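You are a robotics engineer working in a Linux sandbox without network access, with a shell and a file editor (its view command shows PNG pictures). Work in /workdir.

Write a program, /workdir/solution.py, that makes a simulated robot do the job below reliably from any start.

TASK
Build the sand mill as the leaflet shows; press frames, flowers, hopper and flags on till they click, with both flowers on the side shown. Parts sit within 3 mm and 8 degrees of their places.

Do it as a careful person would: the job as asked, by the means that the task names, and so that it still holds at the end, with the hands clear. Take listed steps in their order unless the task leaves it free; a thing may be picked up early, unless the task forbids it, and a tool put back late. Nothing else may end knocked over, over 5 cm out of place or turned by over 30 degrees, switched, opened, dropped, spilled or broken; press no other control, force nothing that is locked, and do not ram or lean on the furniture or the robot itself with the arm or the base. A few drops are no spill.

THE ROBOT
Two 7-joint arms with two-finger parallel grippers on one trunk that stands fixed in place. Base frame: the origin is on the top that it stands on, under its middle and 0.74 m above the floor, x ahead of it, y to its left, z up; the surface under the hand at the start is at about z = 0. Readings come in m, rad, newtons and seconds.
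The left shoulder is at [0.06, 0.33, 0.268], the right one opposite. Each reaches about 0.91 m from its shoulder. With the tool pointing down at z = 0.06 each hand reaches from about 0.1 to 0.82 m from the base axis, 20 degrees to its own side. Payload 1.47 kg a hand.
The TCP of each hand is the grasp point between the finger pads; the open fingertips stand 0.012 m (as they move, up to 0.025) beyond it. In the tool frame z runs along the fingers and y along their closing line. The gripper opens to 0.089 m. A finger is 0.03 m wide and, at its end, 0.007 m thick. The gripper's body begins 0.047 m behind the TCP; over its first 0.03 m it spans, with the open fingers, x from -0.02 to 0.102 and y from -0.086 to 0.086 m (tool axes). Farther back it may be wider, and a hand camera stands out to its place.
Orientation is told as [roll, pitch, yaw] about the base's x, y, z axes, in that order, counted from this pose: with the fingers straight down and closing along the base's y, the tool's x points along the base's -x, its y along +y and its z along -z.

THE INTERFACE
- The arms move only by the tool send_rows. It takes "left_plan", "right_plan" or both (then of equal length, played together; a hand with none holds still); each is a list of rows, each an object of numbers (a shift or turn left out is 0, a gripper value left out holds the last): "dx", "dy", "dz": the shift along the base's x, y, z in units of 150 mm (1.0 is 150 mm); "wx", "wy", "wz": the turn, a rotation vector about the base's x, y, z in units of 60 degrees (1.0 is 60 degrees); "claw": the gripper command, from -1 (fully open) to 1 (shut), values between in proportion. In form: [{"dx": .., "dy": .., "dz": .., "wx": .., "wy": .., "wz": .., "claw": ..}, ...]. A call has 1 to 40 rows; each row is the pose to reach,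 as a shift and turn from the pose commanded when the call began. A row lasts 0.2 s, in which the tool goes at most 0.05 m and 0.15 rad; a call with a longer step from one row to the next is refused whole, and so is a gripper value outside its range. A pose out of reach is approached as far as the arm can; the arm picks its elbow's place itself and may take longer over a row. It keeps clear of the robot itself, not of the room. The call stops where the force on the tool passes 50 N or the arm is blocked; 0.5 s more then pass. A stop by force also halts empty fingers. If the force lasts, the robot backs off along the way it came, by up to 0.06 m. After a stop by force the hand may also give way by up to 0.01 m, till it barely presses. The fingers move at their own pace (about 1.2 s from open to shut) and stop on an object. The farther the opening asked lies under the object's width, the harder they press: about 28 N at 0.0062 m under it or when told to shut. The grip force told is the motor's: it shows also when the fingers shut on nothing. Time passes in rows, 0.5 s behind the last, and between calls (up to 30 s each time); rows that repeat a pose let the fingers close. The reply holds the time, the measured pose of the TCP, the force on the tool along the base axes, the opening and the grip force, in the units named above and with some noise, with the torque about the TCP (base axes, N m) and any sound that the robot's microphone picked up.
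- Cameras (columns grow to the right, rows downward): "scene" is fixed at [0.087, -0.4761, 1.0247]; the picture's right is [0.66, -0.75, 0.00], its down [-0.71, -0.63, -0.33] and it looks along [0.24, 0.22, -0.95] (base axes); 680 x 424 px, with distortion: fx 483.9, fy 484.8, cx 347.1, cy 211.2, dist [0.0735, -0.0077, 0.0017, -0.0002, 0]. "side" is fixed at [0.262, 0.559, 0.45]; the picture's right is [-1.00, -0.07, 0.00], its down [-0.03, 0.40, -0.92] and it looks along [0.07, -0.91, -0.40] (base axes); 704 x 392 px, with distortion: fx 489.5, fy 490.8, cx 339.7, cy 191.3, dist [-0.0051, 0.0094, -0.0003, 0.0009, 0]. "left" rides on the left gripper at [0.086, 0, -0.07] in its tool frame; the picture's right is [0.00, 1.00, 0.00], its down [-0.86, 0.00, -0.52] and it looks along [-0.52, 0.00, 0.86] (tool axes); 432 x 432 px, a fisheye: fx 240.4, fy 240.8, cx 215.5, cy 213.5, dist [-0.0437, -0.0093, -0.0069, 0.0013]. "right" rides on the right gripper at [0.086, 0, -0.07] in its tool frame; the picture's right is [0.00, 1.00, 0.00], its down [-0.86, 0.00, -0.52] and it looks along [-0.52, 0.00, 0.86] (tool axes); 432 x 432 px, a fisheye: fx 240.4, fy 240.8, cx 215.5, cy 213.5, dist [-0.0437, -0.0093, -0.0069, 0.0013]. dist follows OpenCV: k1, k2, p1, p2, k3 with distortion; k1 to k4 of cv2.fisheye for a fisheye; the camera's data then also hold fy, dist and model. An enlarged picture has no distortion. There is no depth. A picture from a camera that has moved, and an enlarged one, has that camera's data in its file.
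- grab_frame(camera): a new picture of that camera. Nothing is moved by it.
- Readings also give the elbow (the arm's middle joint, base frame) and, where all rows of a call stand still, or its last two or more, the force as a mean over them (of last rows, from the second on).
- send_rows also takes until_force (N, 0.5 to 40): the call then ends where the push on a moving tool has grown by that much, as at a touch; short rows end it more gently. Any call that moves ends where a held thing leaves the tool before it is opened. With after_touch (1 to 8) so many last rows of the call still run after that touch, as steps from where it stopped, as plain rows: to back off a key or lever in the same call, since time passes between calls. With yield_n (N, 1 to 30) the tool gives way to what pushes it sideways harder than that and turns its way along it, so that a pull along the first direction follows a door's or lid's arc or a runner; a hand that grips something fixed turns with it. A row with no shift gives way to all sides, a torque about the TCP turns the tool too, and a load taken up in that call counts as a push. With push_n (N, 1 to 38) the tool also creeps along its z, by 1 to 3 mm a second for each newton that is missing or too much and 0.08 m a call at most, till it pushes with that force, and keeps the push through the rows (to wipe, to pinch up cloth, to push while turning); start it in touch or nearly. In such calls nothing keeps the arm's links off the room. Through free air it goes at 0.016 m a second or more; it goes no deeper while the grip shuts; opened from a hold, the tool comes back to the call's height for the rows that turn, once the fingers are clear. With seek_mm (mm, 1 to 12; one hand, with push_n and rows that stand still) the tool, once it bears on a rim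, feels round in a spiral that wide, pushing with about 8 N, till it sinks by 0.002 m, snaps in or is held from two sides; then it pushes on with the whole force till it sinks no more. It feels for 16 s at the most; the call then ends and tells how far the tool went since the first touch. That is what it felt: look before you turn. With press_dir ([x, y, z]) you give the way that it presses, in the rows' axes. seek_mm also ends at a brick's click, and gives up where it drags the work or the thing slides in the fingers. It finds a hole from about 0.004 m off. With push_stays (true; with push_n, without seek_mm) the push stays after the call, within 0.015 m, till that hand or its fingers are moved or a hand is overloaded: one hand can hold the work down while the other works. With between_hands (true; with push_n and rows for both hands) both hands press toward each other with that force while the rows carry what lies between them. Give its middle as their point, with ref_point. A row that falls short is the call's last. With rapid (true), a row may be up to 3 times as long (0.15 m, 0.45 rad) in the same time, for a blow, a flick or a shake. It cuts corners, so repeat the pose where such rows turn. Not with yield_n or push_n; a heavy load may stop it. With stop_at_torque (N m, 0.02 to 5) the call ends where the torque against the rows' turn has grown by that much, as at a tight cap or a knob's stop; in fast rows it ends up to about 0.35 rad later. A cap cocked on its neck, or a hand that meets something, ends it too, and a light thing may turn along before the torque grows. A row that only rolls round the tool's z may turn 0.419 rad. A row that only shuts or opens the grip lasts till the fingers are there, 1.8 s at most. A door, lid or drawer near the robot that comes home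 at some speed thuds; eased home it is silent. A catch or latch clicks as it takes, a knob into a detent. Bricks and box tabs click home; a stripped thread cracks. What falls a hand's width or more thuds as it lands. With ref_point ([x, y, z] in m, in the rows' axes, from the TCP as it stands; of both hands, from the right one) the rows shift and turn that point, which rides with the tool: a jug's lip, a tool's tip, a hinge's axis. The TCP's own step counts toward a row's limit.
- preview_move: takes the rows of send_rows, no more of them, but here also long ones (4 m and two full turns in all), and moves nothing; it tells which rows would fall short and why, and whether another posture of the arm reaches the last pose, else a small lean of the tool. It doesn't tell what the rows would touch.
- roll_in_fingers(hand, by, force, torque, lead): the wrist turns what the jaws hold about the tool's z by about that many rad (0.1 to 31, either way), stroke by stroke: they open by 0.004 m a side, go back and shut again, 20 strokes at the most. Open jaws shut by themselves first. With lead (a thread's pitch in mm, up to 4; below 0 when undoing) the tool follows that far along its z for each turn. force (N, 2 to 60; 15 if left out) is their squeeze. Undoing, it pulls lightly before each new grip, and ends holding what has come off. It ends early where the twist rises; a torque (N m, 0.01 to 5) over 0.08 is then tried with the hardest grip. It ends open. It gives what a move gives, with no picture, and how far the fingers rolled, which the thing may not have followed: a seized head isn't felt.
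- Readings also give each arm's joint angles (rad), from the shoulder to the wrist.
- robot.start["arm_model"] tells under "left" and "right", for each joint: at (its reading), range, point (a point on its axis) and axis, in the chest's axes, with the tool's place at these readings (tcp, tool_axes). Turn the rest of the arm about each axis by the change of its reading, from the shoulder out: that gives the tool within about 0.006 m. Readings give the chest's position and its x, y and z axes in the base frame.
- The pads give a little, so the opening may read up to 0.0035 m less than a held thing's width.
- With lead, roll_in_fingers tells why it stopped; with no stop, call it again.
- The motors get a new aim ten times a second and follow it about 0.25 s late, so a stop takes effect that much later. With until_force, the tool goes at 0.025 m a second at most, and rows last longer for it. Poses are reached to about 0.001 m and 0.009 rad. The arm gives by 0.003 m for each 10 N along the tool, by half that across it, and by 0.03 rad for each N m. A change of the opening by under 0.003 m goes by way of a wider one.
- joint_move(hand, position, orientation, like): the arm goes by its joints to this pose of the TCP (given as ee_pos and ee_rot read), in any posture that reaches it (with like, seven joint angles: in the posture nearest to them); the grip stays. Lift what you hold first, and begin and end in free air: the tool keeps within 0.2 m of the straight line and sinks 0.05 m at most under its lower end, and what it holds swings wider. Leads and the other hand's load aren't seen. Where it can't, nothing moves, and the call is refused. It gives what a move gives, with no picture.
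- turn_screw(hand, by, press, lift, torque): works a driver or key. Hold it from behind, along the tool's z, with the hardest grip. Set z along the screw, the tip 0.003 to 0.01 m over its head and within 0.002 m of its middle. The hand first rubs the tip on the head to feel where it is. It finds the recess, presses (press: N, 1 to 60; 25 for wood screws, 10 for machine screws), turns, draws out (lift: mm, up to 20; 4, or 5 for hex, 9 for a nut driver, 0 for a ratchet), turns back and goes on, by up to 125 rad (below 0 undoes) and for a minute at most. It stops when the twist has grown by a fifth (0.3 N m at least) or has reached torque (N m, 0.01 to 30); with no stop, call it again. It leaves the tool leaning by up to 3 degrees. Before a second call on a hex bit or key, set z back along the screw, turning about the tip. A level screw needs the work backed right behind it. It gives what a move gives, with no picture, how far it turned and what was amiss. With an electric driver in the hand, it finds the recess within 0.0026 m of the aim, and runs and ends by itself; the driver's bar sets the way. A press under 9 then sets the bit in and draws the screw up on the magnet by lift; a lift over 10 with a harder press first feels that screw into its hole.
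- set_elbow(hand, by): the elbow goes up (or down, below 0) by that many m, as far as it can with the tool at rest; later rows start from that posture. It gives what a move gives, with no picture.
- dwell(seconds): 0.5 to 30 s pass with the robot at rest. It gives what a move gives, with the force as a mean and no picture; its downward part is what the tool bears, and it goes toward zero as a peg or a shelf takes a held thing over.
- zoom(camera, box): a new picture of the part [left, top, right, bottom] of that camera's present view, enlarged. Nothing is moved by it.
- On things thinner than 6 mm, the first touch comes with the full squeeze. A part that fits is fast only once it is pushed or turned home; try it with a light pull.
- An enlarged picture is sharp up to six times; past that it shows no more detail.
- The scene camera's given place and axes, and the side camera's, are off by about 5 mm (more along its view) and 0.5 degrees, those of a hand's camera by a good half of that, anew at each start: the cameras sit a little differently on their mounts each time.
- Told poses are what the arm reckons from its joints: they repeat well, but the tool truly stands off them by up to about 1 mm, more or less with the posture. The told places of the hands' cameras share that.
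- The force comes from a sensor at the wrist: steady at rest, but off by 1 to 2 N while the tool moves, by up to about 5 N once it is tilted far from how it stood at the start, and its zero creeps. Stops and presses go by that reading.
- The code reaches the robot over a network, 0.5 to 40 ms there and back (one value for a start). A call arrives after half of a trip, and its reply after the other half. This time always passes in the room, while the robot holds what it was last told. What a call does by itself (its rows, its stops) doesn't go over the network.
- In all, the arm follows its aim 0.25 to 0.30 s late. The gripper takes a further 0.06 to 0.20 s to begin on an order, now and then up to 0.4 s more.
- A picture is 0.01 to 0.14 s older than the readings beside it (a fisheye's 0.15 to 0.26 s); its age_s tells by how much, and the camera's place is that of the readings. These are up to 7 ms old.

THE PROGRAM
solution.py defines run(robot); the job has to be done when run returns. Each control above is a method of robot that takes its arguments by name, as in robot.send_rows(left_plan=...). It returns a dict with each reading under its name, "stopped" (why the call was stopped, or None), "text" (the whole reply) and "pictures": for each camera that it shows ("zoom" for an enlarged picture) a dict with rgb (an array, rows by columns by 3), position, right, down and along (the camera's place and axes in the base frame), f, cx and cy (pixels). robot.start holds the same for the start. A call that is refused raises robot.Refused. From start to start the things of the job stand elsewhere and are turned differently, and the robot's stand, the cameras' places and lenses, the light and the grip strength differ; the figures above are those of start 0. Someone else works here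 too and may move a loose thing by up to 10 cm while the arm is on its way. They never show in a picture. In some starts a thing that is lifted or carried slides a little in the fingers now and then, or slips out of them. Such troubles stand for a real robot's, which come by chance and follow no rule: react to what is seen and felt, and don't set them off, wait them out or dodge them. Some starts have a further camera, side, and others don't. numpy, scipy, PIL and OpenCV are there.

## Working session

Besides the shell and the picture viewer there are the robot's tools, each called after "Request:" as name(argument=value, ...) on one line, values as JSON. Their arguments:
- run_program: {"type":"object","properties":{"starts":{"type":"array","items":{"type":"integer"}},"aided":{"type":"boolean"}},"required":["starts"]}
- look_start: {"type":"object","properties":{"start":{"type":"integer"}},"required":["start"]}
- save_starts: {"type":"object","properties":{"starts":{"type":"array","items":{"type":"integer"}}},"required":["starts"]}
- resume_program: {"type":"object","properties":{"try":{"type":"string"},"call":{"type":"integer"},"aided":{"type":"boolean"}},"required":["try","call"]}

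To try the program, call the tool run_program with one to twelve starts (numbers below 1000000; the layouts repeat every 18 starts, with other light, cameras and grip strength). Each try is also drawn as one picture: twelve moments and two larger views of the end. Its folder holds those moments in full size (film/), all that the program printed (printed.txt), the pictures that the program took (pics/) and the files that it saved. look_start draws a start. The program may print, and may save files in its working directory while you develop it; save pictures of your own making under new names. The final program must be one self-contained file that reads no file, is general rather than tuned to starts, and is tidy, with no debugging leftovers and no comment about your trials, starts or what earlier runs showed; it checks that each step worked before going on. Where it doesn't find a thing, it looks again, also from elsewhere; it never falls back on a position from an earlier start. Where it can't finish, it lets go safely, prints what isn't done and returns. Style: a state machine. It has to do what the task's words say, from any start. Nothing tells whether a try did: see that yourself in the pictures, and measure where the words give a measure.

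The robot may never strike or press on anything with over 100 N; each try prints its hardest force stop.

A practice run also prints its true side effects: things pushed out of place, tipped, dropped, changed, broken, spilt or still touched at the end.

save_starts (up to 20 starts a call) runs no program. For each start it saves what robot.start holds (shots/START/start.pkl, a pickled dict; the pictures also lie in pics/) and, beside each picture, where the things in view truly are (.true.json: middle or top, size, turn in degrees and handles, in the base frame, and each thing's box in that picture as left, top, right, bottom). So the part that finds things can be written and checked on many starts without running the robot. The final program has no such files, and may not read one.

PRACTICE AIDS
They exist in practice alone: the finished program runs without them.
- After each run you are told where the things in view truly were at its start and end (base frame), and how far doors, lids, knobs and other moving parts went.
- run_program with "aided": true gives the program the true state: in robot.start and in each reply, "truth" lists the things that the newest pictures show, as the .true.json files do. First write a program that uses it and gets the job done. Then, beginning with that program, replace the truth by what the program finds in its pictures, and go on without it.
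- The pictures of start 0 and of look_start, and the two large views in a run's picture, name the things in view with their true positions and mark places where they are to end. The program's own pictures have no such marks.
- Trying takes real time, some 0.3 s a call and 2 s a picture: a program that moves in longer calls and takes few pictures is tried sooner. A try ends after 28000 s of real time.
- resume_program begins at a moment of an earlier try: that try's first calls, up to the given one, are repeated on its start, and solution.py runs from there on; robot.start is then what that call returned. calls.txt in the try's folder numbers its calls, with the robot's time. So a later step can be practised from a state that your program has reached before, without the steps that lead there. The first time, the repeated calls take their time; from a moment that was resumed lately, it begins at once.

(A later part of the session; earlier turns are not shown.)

```bash
cd /workdir; cat src/g_find.py; grep -n "HUES" -A12 src/d_view.py | head -70
```

```text
# ---------------------------------------------------------------------------
# Finding parts in wide views: by colour, then by outline, then by edges
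# ---------------------------------------------------------------------------

SURELY_SEEN = 1.3   # the shares of a part's edges and of its outline that the pictures confirm, added up
CELL = 8 * MM
VOLUME = lattice(np.arange(-0.2, 0.8, CELL), np.arange(-0.96, 0.8, CELL), np.arange(CELL / 2, 0.32, CELL))


def grown(mask, pixels):
    disc = cv2.getStructuringElement(cv2.MORPH_ELLIPSE, (2 * pixels + 1,) * 2)
    return cv2.dilate(mask.astype(np.uint8), disc) > 0


def laid_down(kind, T):
    """The nearest pose in which the part lies still on the table."""
    vector = min((swing(T[:3, :3] @ twin.T @ rest[2, :3], EZ) for rest in kind.rests
                  for twin in (kind.twins if kind.folds else turn(EZ * (heading(rest[2]) - heading(T[2])))[None])[:, :3, :3]),
                 key=norm)
    laid = turn(vector, apply(T, kind.middle)) @ T
    return moved(laid, -EZ * apply(laid, kind.corners)[:, 2].min())


def apart(kind, A, B):
    """How far a part's corners are apart in two poses, at the most."""
    return np.abs(apply(A, kind.corners) - apply(B, kind.corners)).max()


def body_of(part, slack=3):
    """A part as a body for a fit. If it seems to lie on the table or stand in its holder, it is kept there."""
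    if part.in_holder:
        upright = turn(swing(part.pose[:3, 2], EZ), part.middle) @ part.pose
        upright[2, 3], tilt = HELD_AT[part.kind], 0.1 if part.kind is FLOWER else 1.5
        return Body([(part.kind, upright)], (slack, slack, 0.2, tilt, tilt, 2 * slack))
    laid = laid_down(part.kind, part.pose)
    if apart(part.kind, laid, part.pose) < (15 if part.kind is BASE else 1.5 if part.kind is FLAG else 4) * MM:
        return Body([(part.kind, laid)], (slack, slack, 0.2, 0.1, 0.1, slack))
    return Body([part.piece], (slack,) * 6)


class Patch:
    """What a view shows round a point, in cells: 1 for a kind's colour, -1 for background, 0 where it can't tell."""

    HALF = 36

    def __init__(self, view, image, point, kind):
        self.eye = view.eye
        along = unit(point - self.eye)
        axes = turn(swing(EZ, along))[:3, :3]
        cell = max(2.6 * MM, kind.radius / 18) / norm(point - self.eye)
        steps = (np.arange(-self.HALF, self.HALF, 0.5) + 0.25) * cell
        fine = view.read(image, self.eye + lattice(steps, steps, [1])[:, :, 0] @ axes.T)
        self.values = np.pad(cv2.resize(fine.astype(np.float32), None, fx=0.5, fy=0.5)[1:-1, 1:-1], 1)
        self.lens = axes / (cell, cell, 1)
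        skin = kind.skin[kind.skin[:, 2] > kind.edge_points[:, 2].min() - 1 * MM]
        self.skin = skin[spread(skin, kind.radius / 18)].astype(np.float32)

    def covered(self, poses):
        maps = (poses[:, :3, :3].swapaxes(1, 2) @ self.lens).astype(np.float32)
        rays = self.skin @ maps + ((poses[:, None, :3, 3] - self.eye) @ self.lens).astype(np.float32)
        u, v = (np.clip(rays[..., i] / rays[..., 2] + self.HALF, 0, 2 * self.HALF - 1).astype(np.int32) for i in (0, 1))
        cells = np.zeros((len(poses), *self.values.shape), bool)
        cells[np.arange(len(poses))[:, None], u, v] = True
        return cells

    def gain(self, poses):
        return self.covered(poses).reshape(len(poses), -1) @ self.values.ravel()

    def match(self, T):
        """The cells that speak for the pose, and all that speak."""
        cells = self.covered(T[None])[0]
        inside, around = self.values[cells], self.values[grown(cells, 5) & ~grown(cells, 1)]
        return np.array([inside.clip(0).sum(), np.abs(inside).clip(0.1).sum() + around.clip(0).sum()])


def outline_match(patches, T):
    """How well the pose explains the patches, from 0 to 1."""
    support, total = sum((patch.match(T) for patch in patches), np.array([0, 1]))
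    return support / total


def usual_turns(kind):
    """The orientations in which the part lies still, rest by rest."""
    return [[turn(EZ * yaw * DEG) @ rest for yaw in range(0, 360 // (kind.folds or 12) if abs(rest[2, 2]) > 0.99 else 360, 20)]
            for rest in kind.rests]


def all_turns():
    """Orientations of every sort, in groups by the side that is up."""
    turns = np.array([pose(axes=R) for R in Rotation.random(900, RANDOM).as_matrix()])
    sides = np.c_[turns[:, 2, :3], -turns[:, 2, :3]].argmax(1)
    return [turns[sides == side] for side in range(6)]


def outline_poses(kind, groups, point, patches, support):
    """Different poses near the point, on something up to that high, that fill the patches well.

    They are bred from groups of orientations. The three best come first, then each group's best.
    """
    def placed(rests, values):
        tilts = Rotation.from_rotvec(values[:, 3:] * (1, 1, 0)) * Rotation.from_rotvec(values[:, 3:] * EZ)
        T = rests.copy()
        T[:, :3, :3] = tilts.as_matrix() @ rests[:, :3, :3]
        T[:, :2, 3] = values[:, :2] - T[:, :2, :3] @ kind.middle
        T[:, 2, 3] = values[:, 2] - (T[:, 2, :3] @ kind.corners.T).min(1)
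        return T

    rests, group = np.concatenate(groups), np.repeat(range(len(groups)), [len(turns) for turns in groups])
    values = np.zeros((len(rests), 6))   # x, y, the height of its lowest point, two tilts and the yaw
    values[:, :3] = point - placed(rests, values)[:, :3] @ np.r_[kind.middle, 1]
    for keep, size in ((32, 14), (20, 9), (14, 6), (10, 4), (8, 2.5), (8, 1.5)):
        brood = max(8, 400 // len(rests))
        noise = RANDOM.normal(size=(len(rests), brood, 6)) * size * (MM, MM, 0.7 * MM, 0.6 * DEG, 0.6 * DEG, DEG)
        noise *= np.linspace(0, 1, brood)[:, None] ** 0.5
        tried = values[:, None] + noise
        tried[..., 2] = tried[..., 2].clip(0, support)
        poses = placed(np.repeat(rests, brood, 0), tried.reshape(-1, 6))
        gains = sum(patch.gain(poses) for patch in patches).reshape(-1, brood)
        gains = gains - np.abs(gains) * 0.15 * np.linalg.norm(tried[..., 3:5], axis=2)
        order = np.argsort(-gains.max(1))
        order = order[np.union1d(np.arange(len(order))[:keep], np.unique(group[order], return_index=True)[1])]
        rests, group, values = rests[order], group[order], tried[order, gains.argmax(1)[order]]
    poses = []
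    for i, T in enumerate(placed(rests, values)):
        if (len(poses) < 3 or group[i] not in group[:i]) and all(kind.miss(T, other)[1] > 18 * DEG for other in poses):
            poses.append(T)
    return poses


def best_fit(kind, guesses, views, others, patches=()):
    """Of some rough poses, the one whose edges fit the views best and that explains the patches, as a fitted body."""
    def merit(body):
        sunk = max(0, -apply(body.pose, kind.corners)[:, 2].min() - 2 * MM)
        upside_down, propped_up = body.pose[2, 2] < -0.9, body.sigma[2] > 1
        edges = (body.score - 0.3 - sunk / (20 * MM) - 0.08 * upside_down - 0.04 * propped_up) * body.points
        return edges * (0.1 + outline_match(patches, body.pose))

    def fitted(T):
        body = body_of(Part(kind, T), 4)
        fit([body], views, others, reach=3 * MM)
        return body

    bodies = [fitted(T) for T in guesses]
    bodies += [fitted(laid) for body in bodies
               if body.sigma[2] > 1 and apart(kind, laid := laid_down(kind, body.pose), body.pose) < 14 * MM]
    DEBUG.append([(int(math.acos(np.clip(b.pose[2,2],-1,1))/DEG), round(float(b.score),2), b.points) for b in bodies])
    return max(bodies, key=merit)


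def second_thoughts(kind, T, views, others):
    """The best fit among a pose and those that it may be mistaken for."""
    return best_fit(kind, [T @ lookalike for lookalike in kind.lookalikes], views, others)


def pennant_roll(T, views, others):
    """A flag's pose, rolled about its pole to where the views show most yellow."""
    rolls = np.arange(-180, 180, 4) * DEG
    rolls = rolls[[roll == 0 or apply(T @ turn(EZ * roll), FLAG.corners)[:, 2].min() > -4 * MM for roll in rolls]]
    gains = np.zeros(len(rolls))
    yellow = triangles_of(piece for piece in others if piece[0].colour == "yellow")
    for view in views:
        scale = view.focal[0] * MM / norm(view.eye - T[:3, 3])
        known = grown(view.silhouette(np.r_[apply(T, POLE.triangles * MM), yellow]), math.ceil(scale))
        values = (view.mask("yellow") - 0.25) * ~(known | view.mask("dark")) / scale ** 2
        gains += [values[view.silhouette(apply(T @ turn(EZ * roll), PENNANT.triangles * MM)) > 0].sum() for roll in rolls]
    return T @ turn(EZ * rolls[np.argmax(gains + (rolls == 0) * (10 + 0.15 * gains.max()))])


def rolled_right(T, views, others, anywhere=True):
    """A flag's pose, rolled till the pennant's edges fit: by a little, or if it may be anywhere by any angle."""
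    tip, cover = apply(T, FLAG.skin[FLAG.skin[:, 1] > 10 * MM]), np.r_[apply(T, POLE.triangles * MM), triangles_of(others)]
    if not anywhere and all(view.shows(tip, cover).mean() < 0.4 for view in views):
        return T
    starts = [(T, 0)] + ([(pennant_roll(T, views, others), 0.03)] if anywhere else [])
    bodies = {Body([(FLAG, start @ turn(EZ * roll * DEG))], (0.2, 0.2, 0.5, 0.2, 0.2, 10), start): credit
              for start, credit in starts for roll in (0, -4, 4, -8, 8)}
    for body in bodies:
        fit([body], views, others, 0.6 * MM)
    return max(bodies, key=lambda body: body.score + bodies[body]).pose


def near(parts, point, distance=0.08):
    return [part.piece for part in parts if norm(part.middle - point) < part.kind.radius + distance]


def colour_share(pieces, views, cover):
    """What share of the pieces' visible skin has its own colour in the views."""
    hits = [[False]]
    for (kind, T), view in itertools.product(pieces, views):
        skin = apply(T, kind.skin[spread(kind.skin, kind.radius / 10)])
        in_shade = SHADES.get(kind.colour, kind.colour)
        lit = skin[view.shows(skin, cover) & (view.read(view.mask("dark"), skin) == 0)]
        lit = lit[spread(unit(lit - view.eye), kind.radius / 10 / norm(skin[0] - view.eye))]
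        hits.append(view.read(grown(view.mask(kind.colour) | view.mask(in_shade), 2), lit))
    return np.concatenate(hits).mean()


class Finder:
    """Finds parts in some wide views of a still scene. What has been found no longer counts as evidence."""

    def __init__(self, views, region, close_views=lambda points: []):
        self.views, self.region, self.close_views = views, region, close_views
        self.found = []
        self.taken = [np.zeros(view.labels.shape, bool) for view in views]
        indices = [np.arange(view.labels.size, dtype=np.int32).reshape(view.labels.shape) for view in views]
        self.pixels = [view.read(image, VOLUME) for view, image in zip(views, indices)]
        self.bare = self.count(~grown(~view.mask("wood"), 2) for view in views)

    def count(self, masks):
        """For each cell of the volume, in how many of the views' masks it shows."""
        return sum(mask.ravel()[pixels].astype(np.int8) for mask, pixels in zip(masks, self.pixels))

    def note(self, part):
        self.found.append(part)
        for view, taken in zip(self.views, self.taken):
            taken |= grown(view.silhouette(triangles_of([part.piece])), 2)

    def seeds(self, kind):
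        """Points where the views agree on a patch of the kind's colour, the likeliest first."""
        votes = self.count(grown(self.own(view, kind), 2) for view in self.views)
        votes = (2 * votes - 2 - 5 * self.bare).clip(0).astype(np.float32) * self.region
        plan = votes.max(2)
        blobs = ndimage.gaussian_filter(plan, 0.45 * kind.radius / CELL)
        blobs -= 1.3 * ndimage.gaussian_filter(plan, 0.9 * kind.radius / CELL)
        peaks = np.argwhere((blobs == ndimage.maximum_filter(blobs, 5)) & (blobs > 0.04))
        for i, j in sorted(peaks, key=lambda peak: -blobs[tuple(peak)])[:8]:
            window = np.s_[max(0, i - 3):i + 4, max(0, j - 3):j + 4]
            yield np.average(VOLUME[window].reshape(-1, 3), 0, votes[window].ravel() ** 4 + 1e-6)

    def own(self, view, kind):
        """Where the view shows that kind's colour, other than as a fringe or on parts found so far."""
        alike = {"red": ("red", "pink", "orange"), "yellow": ("yellow", "pink")}.get(kind.colour, [kind.colour])
        known = grown(view.silhouette(triangles_of(p.piece for p in self.found if p.kind.colour in alike)), 2)
        return ndimage.binary_opening(view.mask(kind.colour), np.ones((2, 2))) & ~known

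    def evidence(self, kind, point):
        """The views that show most of the kind's colour round the point, and their patches."""
        patches = {}
        for view, taken in zip(self.views, self.taken):
            own, wood = self.own(view, kind), view.mask("wood")
            fringe = grown(own, 1) & ~own
            background = np.where(wood | view.mask("other"), 1.0, 0.15) * ~(own | fringe | taken)
            patches[view] = Patch(view, own + 0.5 * (fringe & ~wood) - background, point, kind)
        amounts = {view: patch.values[24:-24, 24:-24].clip(0).sum() for view, patch in patches.items()}
        views = sorted(filter(amounts.get, patches), key=lambda view: -amounts[view] / norm(view.eye - point) ** 3)[:4]
        return views, [patches[view] for view in views]

    def confirms(self, part, others):
        """Whether the views still show the part in its place."""
        return colour_share([part.piece], self.views, triangles_of([part.piece] + near(others, part.middle, 0.15))) > 0.6

    def search(self, kind, turns, close_views):
        """The part of that kind that is best seen, starting from those orientations, and how well it is seen."""
        candidates = []
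        for point in self.seeds(kind):
            views, patches = self.evidence(kind, point)
            if len(views) >= 2:
                under = [part.skin[np.linalg.norm(part.skin - point, axis=1) < kind.radius, 2] for part in self.found]
                guesses = outline_poses(kind, turns, point, patches, max(np.concatenate([[24 * MM], *under])))
                candidates.append((outline_match(patches, guesses[0]), guesses, views, patches, point))
                if candidates[-1][0] > 0.85:
                    break
        best, best_merit = None, 1.1
        for match, guesses, views, patches, point in sorted(candidates, key=lambda candidate: -candidate[0])[:3]:
            if match > 0.35 and best_merit < SURELY_SEEN:
                close, others = close_views(apply(guesses[0], kind.corners)), near(self.found, point)
                views = (close + views)[:4]
                body = second_thoughts(kind, best_fit(kind, guesses, views, others, patches).pose, views, others)
                DEBUG.append((round(float(match), 2), round(float(outline_match(patches, body.pose)), 2)))
                part = Part(kind, rolled_right(body.pose, views, others) if kind is FLAG else body.pose)
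                hard_to_see = 0.16 * part.in_holder + 0.15 * (kind is RAKE)
                merit = body.score + outline_match(patches, part.pose) + hard_to_see
                if body.score > 0.44 and merit > best_merit:
                    best, best_merit = part, merit
        return best, best_merit

    def find(self, kind, peer=None):
        """One more part of that kind, or None. Given a way to peer at places, it is also sought in odd poses."""
        part, merit = self.search(kind, usual_turns(kind), self.close_views)
        if peer and merit < SURELY_SEEN:
            odd, odd_merit = self.search(kind, usual_turns(kind) + all_turns(), peer)
            part = odd if odd_merit > merit + 0.05 else part
        if part:
            self.note(part)
        return part

    def leaflet(self, base):
        """The leaflet, which leans somewhere behind the base."""
        places = lattice(np.arange(0.3, 0.7, 0.01), base.middle[1] + np.arange(-0.3, 0.3, 0.015), [0]).reshape(-1, 1, 3)
        points = places + LEAFLET.skin[spread(LEAFLET.skin, 30 * MM)]
        votes = sum(view.read(view.mask("white") - 2.0 * view.mask("wood") - 0.5 * view.mask("other"), points)
                    for view in self.views)
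        body = Body([(LEAFLET, pose(places[votes.sum(1).argmax(), 0]))], (15, 15, 0.1, 0.1, 0.1, 6))
        fit([body], self.views, reach=15 * MM)
        return Part(LEAFLET, body.pose)

    def clutter(self, low, high):
        """Points on the hull of all else that stands on the table between two corners."""
        filled = (self.bare == 0) & (self.count(self.taken) == 0) & (sum(pixels > 0 for pixels in self.pixels) > 0)
        filled &= ((VOLUME[..., :2] > low) & (VOLUME[..., :2] < high)).all(-1)
        filled[..., 0] = ndimage.binary_opening(filled[..., 0], np.ones((3, 3)))
        filled = np.logical_and.accumulate(filled, 2)
        return VOLUME[filled & ~ndimage.binary_erosion(filled, border_value=1)]


DEBUG = []
5:HUES = {  # from, to (degrees) and least saturation
6-    "wood": (18, 42, 0.26), "green": (100, 150, 0.25), "teal": (152, 200, 0.27), "blue": (204, 246, 0.27),
7-    "purple": (252, 296, 0.22), "pink": (312, 347, 0.3), "red": (347, 374, 0.42),
8-    "orange": (14, 31, 0.66), "yellow": (39, 64, 0.6)}
9-SHADES = {"white": "other", "blue": "teal", "pink": "red"}   # what some colours turn into out of the light
10:COLOURS = ["other", "dark", "white"] + list(HUES)
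11-WOOD = np.array([159.0, 125.0, 86.0])
12-
13-
14-class Camera:
15-    """What is learnt about a camera: how it sits off its told place, and its white balance."""
16-
17-    sigma = (3, 3, 3, 0.35, 0.35, 0.35)
18-
19-    def __init__(self):
20-        self.error = np.eye(4)
21-        self.gains = np.ones(3)
22-
--
66:            for name, (low, high, least) in HUES.items():
67-                labels[((h - low) % 360 < high - low) & (s > least)] = COLOURS.index(name)
68-            beige = (h > 15) & (h < 60) & (s * (1 - h / 60) < 0.13) & (s < 0.4)
69-            labels[beige] = COLOURS.index("other")
70-            labels[(s < 0.2 + 0.06 * beige) & (v > 0.55)] = COLOURS.index("white")
71-            labels[(h > 43) & (h < 64) & (s > 0.4)] = COLOURS.index("yellow")
72-            labels[(v < 0.07) | ((v < 0.3) & (s * v < 0.07))] = COLOURS.index("dark")
73-            self._labels = labels
74-        return self._labels
75-
76-    def balance(self):
77-        """Set the camera's white balance by the table's wood."""
78-        pixels = self.project(lattice(np.arange(0, 0.42, 0.008), np.arange(-0.46, 0.7, 0.008), [0]))
```

```bash
cd /workdir; cat src/i_move.py src/j_grasp.py
```

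```text
# ---------------------------------------------------------------------------
# Free ways for the arms
# ---------------------------------------------------------------------------

JOINT_LEVERS = np.array([0.5, 0.55, 0.45, 0.45, 0.25, 0.28, 0.1])   # about how far each joint swings things


class Space:
    """The room that one arm has, as things stand now."""

    def __init__(self, world, hand, avoid=np.zeros((0, 4))):
        self.world, self.hand, self.arm = world, hand, hand.arm
        points = world.points()
        self.things = cKDTree(np.r_[points[spread(points, 7 * MM)], [-EZ]])
        trunk = TRUNK_BALLS - (0, 0, 0, (18 if world.tight else 8) * MM)
        column = hand.other.arm.balls(hand.other.posture)[self.arm.links == 0].clip((-1, -1, -1, 66 * MM))
        self.berth = world.berth - 7 * MM * (world.tight == 2)
        self.avoid = np.r_[trunk, column, avoid] + (0, 0, 0, 24 * MM + self.berth)
        self.tool = hand.tool_balls(hand.width)

    def gaps(self, postures, at_work=False):
        """For each posture, the least gaps beyond the margins, kind by kind. At work the gripper may be near things.

        The wrist stays in front of the shoulder. Nearly over it, the robot may swing the elbow farther than it is asked to.
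        """
        links = np.r_[self.arm.links, np.full(len(self.tool), 7)]
        balls = np.concatenate([self.arm.balls(postures), balls_at(self.arm.tool_at(postures), self.tool)], 1)
        outer = (links >= 3) & (links < (7 if at_work else 8))
        centres, radii = balls[:, outer, :3], balls[:, outer, 3] + (12 if at_work else 21) * MM
        upper, ahead = balls[:, links == 2], self.arm.wrist_ahead(balls)[:, None]
        sway = np.interp(ahead, (0.04, 0.1), (0.14, 0)) * (links[outer] < 5)
        own = (22 if self.world.tight else 32 if at_work else 25) * MM + self.berth
        gaps = [self.world.wall_gaps(centres) - radii - sway,
                self.world.wall_gaps(upper[..., :3]) - upper[..., 3] - 8 * MM,
                centres[..., 2] - radii - self.world.ground,
                np.minimum(self.things.query(centres, distance_upper_bound=0.1)[0] - radii, 1),
                ball_gaps(balls[:, links >= 1], self.avoid).min(2),
                ball_gaps(balls[:, links >= 5], balls[:, links <= 2]).min(2) - own,
                ball_gaps(balls[:, links == 7], balls[:, (links == 3) | (links == 4)]).min(2) - 20 * MM,
                (self.arm.leeway(postures) - 0.1) * 0.1 - self.berth,
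                ahead - 10 * MM]
        return np.stack([kind.min(1) for kind in gaps], 1)

    def spare(self, postures, at_work=False):
        return self.gaps(postures, at_work).min(1)

    def strains(self, goals):
        """For each of many poses, the strain of the easiest free posture."""
        postures, strains = self.arm.choices(goals)
        reached = np.isfinite(strains)
        strains[reached] += np.where(self.spare(postures[reached]) > 0, 0, np.inf)
        return strains.min(1)

    def passable(self, a, b, allowances):
        """Whether the straight way between two postures is free. At its ends it may be as tight as allowed."""
        length = norm((b - a) * JOINT_LEVERS)
        along = np.linspace(0, length, 2 + int(length / 0.015))
        least = np.clip(1.3 - np.c_[along, length - along] / 0.08, 0, 1) @ allowances
        least = np.maximum(least, allowances.min(0))
        postures = np.linspace(a, b, len(along))
        return all((self.gaps(postures[part]) >= least[part]).all() for part in (slice(None, None, 5), slice(None)))

    def route(self, goal):
        """Postures to pass on a free way to the goal posture, or None."""
        ends = np.array([self.hand.posture, goal])
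        allowances = np.minimum(self.gaps(ends) - 3 * MM, 0)
        if self.passable(*ends, allowances):
            return [goal]
        nodes = np.r_[ends, self.byways(ends)]
        allowances = np.pad(allowances, ((0, len(nodes) - 2), (0, 0)))
        lengths = np.linalg.norm((nodes[:, None] - nodes) * JOINT_LEVERS, axis=2) + 0.12
        lengths[0, 1] = lengths[1, 0] = 0
        free = set()
        for _ in range(1200):
            before = dijkstra(lengths, indices=0, return_predecessors=True)[1]
            way = [1]
            while way[0] > 0:
                way.insert(0, before[way[0]])
            if way[0] < 0:
                break
            for i, j in zip(way, way[1:]):
                if (i, j) not in free and not self.passable(nodes[i], nodes[j], allowances[[i, j]]):
                    lengths[i, j] = lengths[j, i] = 0
                    for k in {i, j} - {0, 1}:
                        lengths[k] *= 1.1
                    break
                free.add((i, j))
            else:
                return list(nodes[way[1:]])
        return None

    def byways(self, ends):
        """Free postures above, behind and between two postures."""
        tools = self.arm.tool_at(ends)
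        raised = [(moved(T @ shift(z=-back), EZ * rise), q) for T, q in zip(tools, ends)
                  for back in (0, 0.05, 0.12) for rise in (0.02, 0.07, 0.14, 0.24)]
        postures, good = self.arm.solve(*map(np.array, zip(*raised)))
        spreads = np.linspace(0.02, 0.4, 500)[:, None] / np.maximum(JOINT_LEVERS, 0.3)
        scattered = ends[0] + RANDOM.random((500, 1)) * (ends[1] - ends[0]) + RANDOM.normal(size=(500, 7)) * spreads
        scattered = np.clip(scattered, self.arm.limits[:, 0] + 0.15, self.arm.limits[:, 1] - 0.15)
        postures = np.r_[postures[good], scattered]
        places = self.arm.tool_at(postures)[:, :3, 3]
        postures = postures[(self.spare(postures) > 5 * MM) & (places[:, 0] > self.world.low[0]) & (places[:, 2] < 0.6)]
        return np.r_[postures[:60], RANDOM.permutation(postures[60:])[:60]]

    def path(self, posture, poses, allowance):
        """The postures that rows through the poses lead to from a first one, or None if they are not free."""
        path = self.arm.follow(posture, [T for A, B in zip(poses, poses[1:]) for T in line(A, B, 0.03, 0.2)])
        return path if path is not None and self.spare(path, at_work=True).min() > -allowance else None

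    def work(self, poses, allowance=0.0):
        """The easiest postures in which rows lead through the poses, or None."""
        if ball_gaps(balls_at(np.array(poses), self.tool), self.avoid).min() < -allowance:
            return None
        postures = self.arm.postures(poses[0])
        paths = (self.path(posture, poses, allowance) for posture in postures[self.spare(postures, at_work=True) > -allowance])
        return next((path for path in paths if path is not None), None)


def hop(hand, start, end, goal, splits=4):
    """Go straight from one posture to another: by the joints, in halves if need be, or at last by rows.

    With the wrist near the first joint's axis, the robot keeps to the posture that is asked for only over a short way.
    """
    places = hand.arm.tool_at(np.linspace(start, end, 9))[:, :3, 3]
    bulge = np.linalg.norm(places - np.linspace(places[0], places[-1], 9), axis=1).max()
    short = not splits or norm((end - start) * JOINT_LEVERS) < 0.08
    plain = hand.arm.wrist_ahead(hand.arm.balls(end)) > 0.11 or np.abs(end - start)[:6].max() < 0.45
    if short or plain and bulge < 0.12 and places[[0, -1], 2].min() - places[:, 2].min() < 0.03:
        with contextlib.suppress(Refusal):
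            return hand.jump(end, goal)
    if short:
        hand.exit = hand.aim
        hand.glide(goal, 25 * MM)
        hand.exit = None
        return None
    middle = (start + end) / 2
    hop(hand, start, middle, hand.arm.tool_at(middle), splits - 1)
    return hop(hand, middle, end, goal, splits - 1)


def travel(world, hand, posture, goal):
    """Take a hand round everything to the goal pose in about that posture. Tells whether there was a way."""
    route = Space(world, hand, hand.other.balls()).route(posture) or []
    for node in route:
        hop(hand, hand.posture, node, goal if node is route[-1] else hand.arm.tool_at(node))
    return bool(route)


def visit(world, hand, goals, avoid=np.zeros((0, 4))):
    """Take a hand to the first of the goals that it can get to in free air. Tells whether there was one."""
    space = Space(world, hand, np.r_[hand.other.balls(), avoid])
    for goal in goals:
        postures = hand.arm.postures(goal)
        if any(travel(world, hand, posture, goal) for posture in postures[space.spare(postures) > 3 * MM][:2]):
            return True
    return False


def perches(world, hand):
    """Poses high up on a hand's own side, from which it overlooks the mill if it can."""
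    target = world.site[:3, 3] + 0.08 * EZ
    poses = [hand.looking(target, azimuth, elevation, distance) for distance in (0.38, 0.48, 0.58)
             for elevation in (40, 55) for azimuth in (-80, -55, -105, -30)]
    return poses + [moved(TOOL_DOWN, hand.arm.shoulder + (x, y, z))
                    for z in (0.15, 0.3) for y in (0, 0.15) for x in (0.3, 0.4, 0.2)]


def make_way(world, hand, balls):
    """Take a hand out of the room that the balls need. Tells whether it is out."""
    if ball_gaps(hand.balls()[np.sum(hand.arm.links == 0):], balls).min() > 28 * MM + world.berth:
        return True
    return hand.exit is None and visit(world, hand, perches(world, hand), balls)


def reach(world, hand, poses):
    """Take a hand to the first of the poses so that rows lead through the others. Returns the postures on that way."""
    space = Space(world, hand)
    path = next((path for allowance in (0, 4 * MM) if (path := space.work(poses, allowance)) is not None), None)
    if path is None or not make_way(world, hand.other, hand.balls(path)):
        raise Trouble(f"no room to work for the {hand.name} hand")
    if not travel(world, hand, path[0], poses[0]):
        make_way(world, hand.other, hand.balls(np.r_[np.linspace(hand.posture, path[0], 6), path]))
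        if not travel(world, hand, path[0], poses[0]):
            raise Trouble(f"no free way for the {hand.name} arm")
    path = space.path(hand.posture, poses, allowance=8 * MM)
    if path is None:
        raise Trouble(f"the {hand.name} arm arrived in a posture that leaves it no room")
    return path


# ---------------------------------------------------------------------------
# Ways to hold the parts
# ---------------------------------------------------------------------------

@dataclass(eq=False)
class Grasp:
    tool: np.ndarray   # the tool's pose in the part's frame
    width: float
    opening: float     # of the fingers on their way in and out
    cost: float
    seats: bool        # whether the part may be put into the mill by it
    spins: bool        # whether it fits at any turn about the part's z
    slew: np.ndarray   # how the closing fingers move the part, in the tool frame

    def closed_at(self, width):
        """Whether fingers that have stopped at that width hold the part as meant."""
        return abs(width - self.width) < 2 * MM + 0.08 * self.width

    def likeness(self, other):
        """From 1 where the fingertips of both grasps come down in the same places, toward 0."""
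        a, b = (apply(g.tool, [(0, side * g.opening / 2, tip_reach(g.opening)) for side in (-1, 1)]) for g in (self, other))
        return math.exp(-min(norm(a - b), norm(a - b[::-1])) / (10 * MM))

    def twins(self, part):
        """The like grasps round the part's z. On something round that is not upright, one of them closes level."""
        if self.spins or not part.kind.folds:
            level = heading(part.pose[2]) - heading(self.tool[:, 1]) + 90 * DEG if abs(part.pose[2, 2]) < 0.95 else 0
            angles = level + np.arange(0, 360, 15) * DEG
        else:
            angles = np.arange(0, 360, 360 // part.kind.folds) * DEG
        return [replace(self, tool=turn(EZ * angle) @ self.tool) for angle in angles]


def pinches(point, approach, across, width, depth, pitches, gape=16, cost=0.0, seats=False, spins=False):
    """Grasps that close across a point, with the pads' foremost corner so deep beyond it (all in mm).

    The tool comes along the approach, pitched either way about the closing line, with its camera on either side.
    """
    grasps = []
    for pitch in sorted({sign * pitch * DEG for pitch in pitches for sign in (1, -1)}):
        z = turn(across * pitch)[:3, :3] @ approach
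        tips = (point + approach * (depth - 14 * abs(math.sin(pitch)))) * MM
        for y in (across, -across):
            tool = pose(tips - z * tip_reach(width * MM), np.c_[np.cross(y, z), y, z])
            opening = min((width + gape) * MM, WIDE_OPEN)
            grasps.append(Grasp(tool, width * MM, opening, cost + 1.5 * pitch ** 2, seats, spins, np.eye(4)))
    return grasps


def all_round(kind, *lines, spins=False):
    """Odd grasps for a part that lies awkwardly: across each line (point, direction, width and depth)
    from every side from which the gripper clears the part itself."""
    grasps = []
    for (point, across, width, depth), angle in itertools.product(lines, range(0, 360, 15)):
        approach = turn(across * angle * DEG)[:3, :3] @ np.roll(across, 1)
        for grasp in pinches(point, approach, across, width, depth, (0,), 8, cost=2, spins=spins):
            skin = apply(inv(grasp.tool), kind.skin)
            if all(box_distance(swept_boxes(w, 0.1, 0), skin).min() > 0 for w in (grasp.width + 3.5 * MM, grasp.opening)):
                grasps.append(grasp)
    return grasps


def frame_grasps(notch):
    grasps = pinches((0, 0, notch + 12), -EZ, EY, 7.7, 0, (0, 15, 30), 18, seats=True)
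    return grasps + pinches((0, 0, 8), -EY, EX, 55.5, 2.5, (0, 20))


def wheel_grasps(radius):
    grasps = pinches((0, 0, 0), -EX, EY, 2 * radius - 3, 0.6 * radius, (0,), 18, seats=True)
    return grasps + pinches((0, 0, 41), -EX, EY, 6, 8, (0, 25))


def plate_grasps():
    grasps = []
    for x in (0, 18):
        grasps += pinches((x, 0, 6), -EZ, EY, 58, 4.6, (0, 15, 30), cost=x / 20, seats=True)
        grasps += pinches((x, 0, 6), -EZ, EY, 58, 4.6, (0,), 7, cost=1.5 + x / 20, seats=True)
    return grasps + pinches((24, 0, 6), EZ, EY, 58, 4.6, (0, 20)) + pinches((28, 29, 6), -EY, EZ, 12, 12, (0, 25))


def flower_grasps():
    from_face = pinches((0, 0, 11.5), -EZ, EY, 36.5, 9.3, (20, 30, 40), seats=True)
    camera_on_top = [grasp for grasp in from_face if grasp.tool[2, 0] < 0]
    return (camera_on_top + pinches((0, 0, 11.5), -EZ, EY, 36.5, 8, (0, 55))
            + pinches((0, 0, 0), EZ, EY, 14.8, 7, (0, 25), spins=True))


def tool_grasps(blade):
    grasps = pinches((0, 0, blade), -EZ, EY, 3.8, 0, (0, 15, 25, 35, 45, 60), 9, seats=True)
    return grasps + pinches((0, 0, 32), -EY, EX, 7.6, 2.4, (0,), spins=True)


def flag_grasps():
    """From the top the pads also take in most of the pennant, so that it cannot turn far."""
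    grasps = pinches((0, 6, 51), -EZ, EX, 6.8, 0, (0, 15, 30), 12, seats=True)
    for (i, z), (j, depth), (k, gape) in itertools.product(enumerate((26, 19)), enumerate((6, 3.4, 2.4)), enumerate((14, 7))):
        grasps += pinches((0, 0, z), -EX, EY, 6.8, depth, (0, 20, 40), gape, 0.3 * i + 0.4 * j + k, spins=True)
    return grasps


def cornered_flag_grasps():
    """End to end, or askew with the pads' lower corners on either side of the pole, so that the flag swings into line."""
    grasps = [grasp for y in (-12, 12) for grasp in pinches((0, y, 31.5), -EX, EZ, 80, 2.4, (0,), cost=2.5, spins=True)]
    for z, angle in itertools.product((20, 28), (-25, 25, -40, 40, -55, 55)):
        skew = turn(EX * angle * DEG)
        for grasp in pinches((0, 0, 0), -EX, EY, 6.8, 2.8, (30, 45), 32, 2.5 + abs(angle) / 50, spins=True):
            tool = shift(z=14 * MM * grasp.tool[2, 0] * np.sign(grasp.tool[0, 0])) @ grasp.tool
            grasps.append(replace(grasp, tool=shift(z=z * MM) @ skew @ tool, slew=inv(tool) @ skew @ tool))
    return grasps


GRASPS = {
    BASE: [grasp for x in (-30, 30) for grasp in pinches((x, 0, 16), -EZ, EX, 18, 10.5, (0, 15), seats=True)],
    TALL_FRAME: frame_grasps(36.6), SHORT_FRAME: frame_grasps(20), BIG_WHEEL: wheel_grasps(32), SMALL_WHEEL: wheel_grasps(24),
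    FLOOR: plate_grasps(), ROOF: plate_grasps(), FLOWER: flower_grasps(), FLAG: flag_grasps(),
    SPADE: tool_grasps(70), RAKE: tool_grasps(62),
    HOPPER: (pinches((0, 0, 39), -EZ, EY, 58.2, 10, (0, 15, 30, 45), seats=True)
             + pinches((0, 0, 39), -EX, EY, 58.2, 10, (0, 20)) + pinches((0, 0, 0), EZ, EY, 15.6, 8, (0, 25))),
    SIEVE: (pinches((0, 0, 28), -EZ, EY, 13, 17, (0, 15, 30), 14, seats=True)
            + pinches((0, 0, 2), EZ, EY, 50, 8, (0, 25, 50)))}
ODD_GRASPS = {
    BASE: all_round(BASE, ((30, 0, 16), EX, 18, 8), ((-30, 0, 16), EX, 18, 8), ((0, 45, 6), EZ, 12, 0), ((0, -45, 6), EZ, 12, 0)),
    **{kind: all_round(kind, ((0, 0, 10), EY, 7.7, 0), ((20, 0, top - 14), EY, 7.7, 0), ((0, 0, 8), EX, 55.5, 2.5),
                       ((0, 0, top - 8), EX, 55.5, 2.5)) for kind, top in ((TALL_FRAME, 80), (SHORT_FRAME, 62))},
    **{kind: all_round(kind, ((0, 0, 0), EY, 2 * r - 3, 12), ((r - 18, 0, 0), EZ, 38, 0), ((0, 0, 41), EY, 6, 8))
       for kind, r in ((BIG_WHEEL, 32), (SMALL_WHEEL, 24.8))},
    **{kind: all_round(kind, ((0, 0, 6), EY, 58, 4.6), ((36, 0, 6), EY, 58, 4.6), ((36, 15, 6), EZ, 12, 0),
                       ((36, -15, 6), EZ, 12, 0)) for kind in (FLOOR, ROOF)},
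    **{kind: all_round(kind, ((0, 0, 68), EY, 3.8, 0)) + all_round(kind, ((0, 0, 32), EX, 7.6, 2.4), spins=True)
       for kind in (SPADE, RAKE)},
    FLOWER: all_round(FLOWER, ((0, 0, 11.5), EY, 36.5, 2.5), ((0, 0, 7.5), EZ, 15, 4)),
    HOPPER: all_round(HOPPER, ((0, 0, 39), EY, 58.2, 6), ((25.5, 0, 41), EX, 7, 4), ((0, 0, 4), EY, 15.6, 4)),
    SIEVE: all_round(SIEVE, ((0, 0, 20), EY, 13, 4), ((0, 0, 2), EY, 50, 8), ((17, 0, 1.75), EZ, 3.5, 6)),
    FLAG: cornered_flag_grasps()}
# From the side on a teal frame that stands in the finished tower.
WAIST_GRASPS = [grasp for gape, cost in ((12, 0), (5, 1)) for depth in (7, 4)
                for grasp in pinches((0, 0, 23), -EY, EX, 50.5, depth, (15, 25, 35, 45), gape, cost + 2 / depth)]
```

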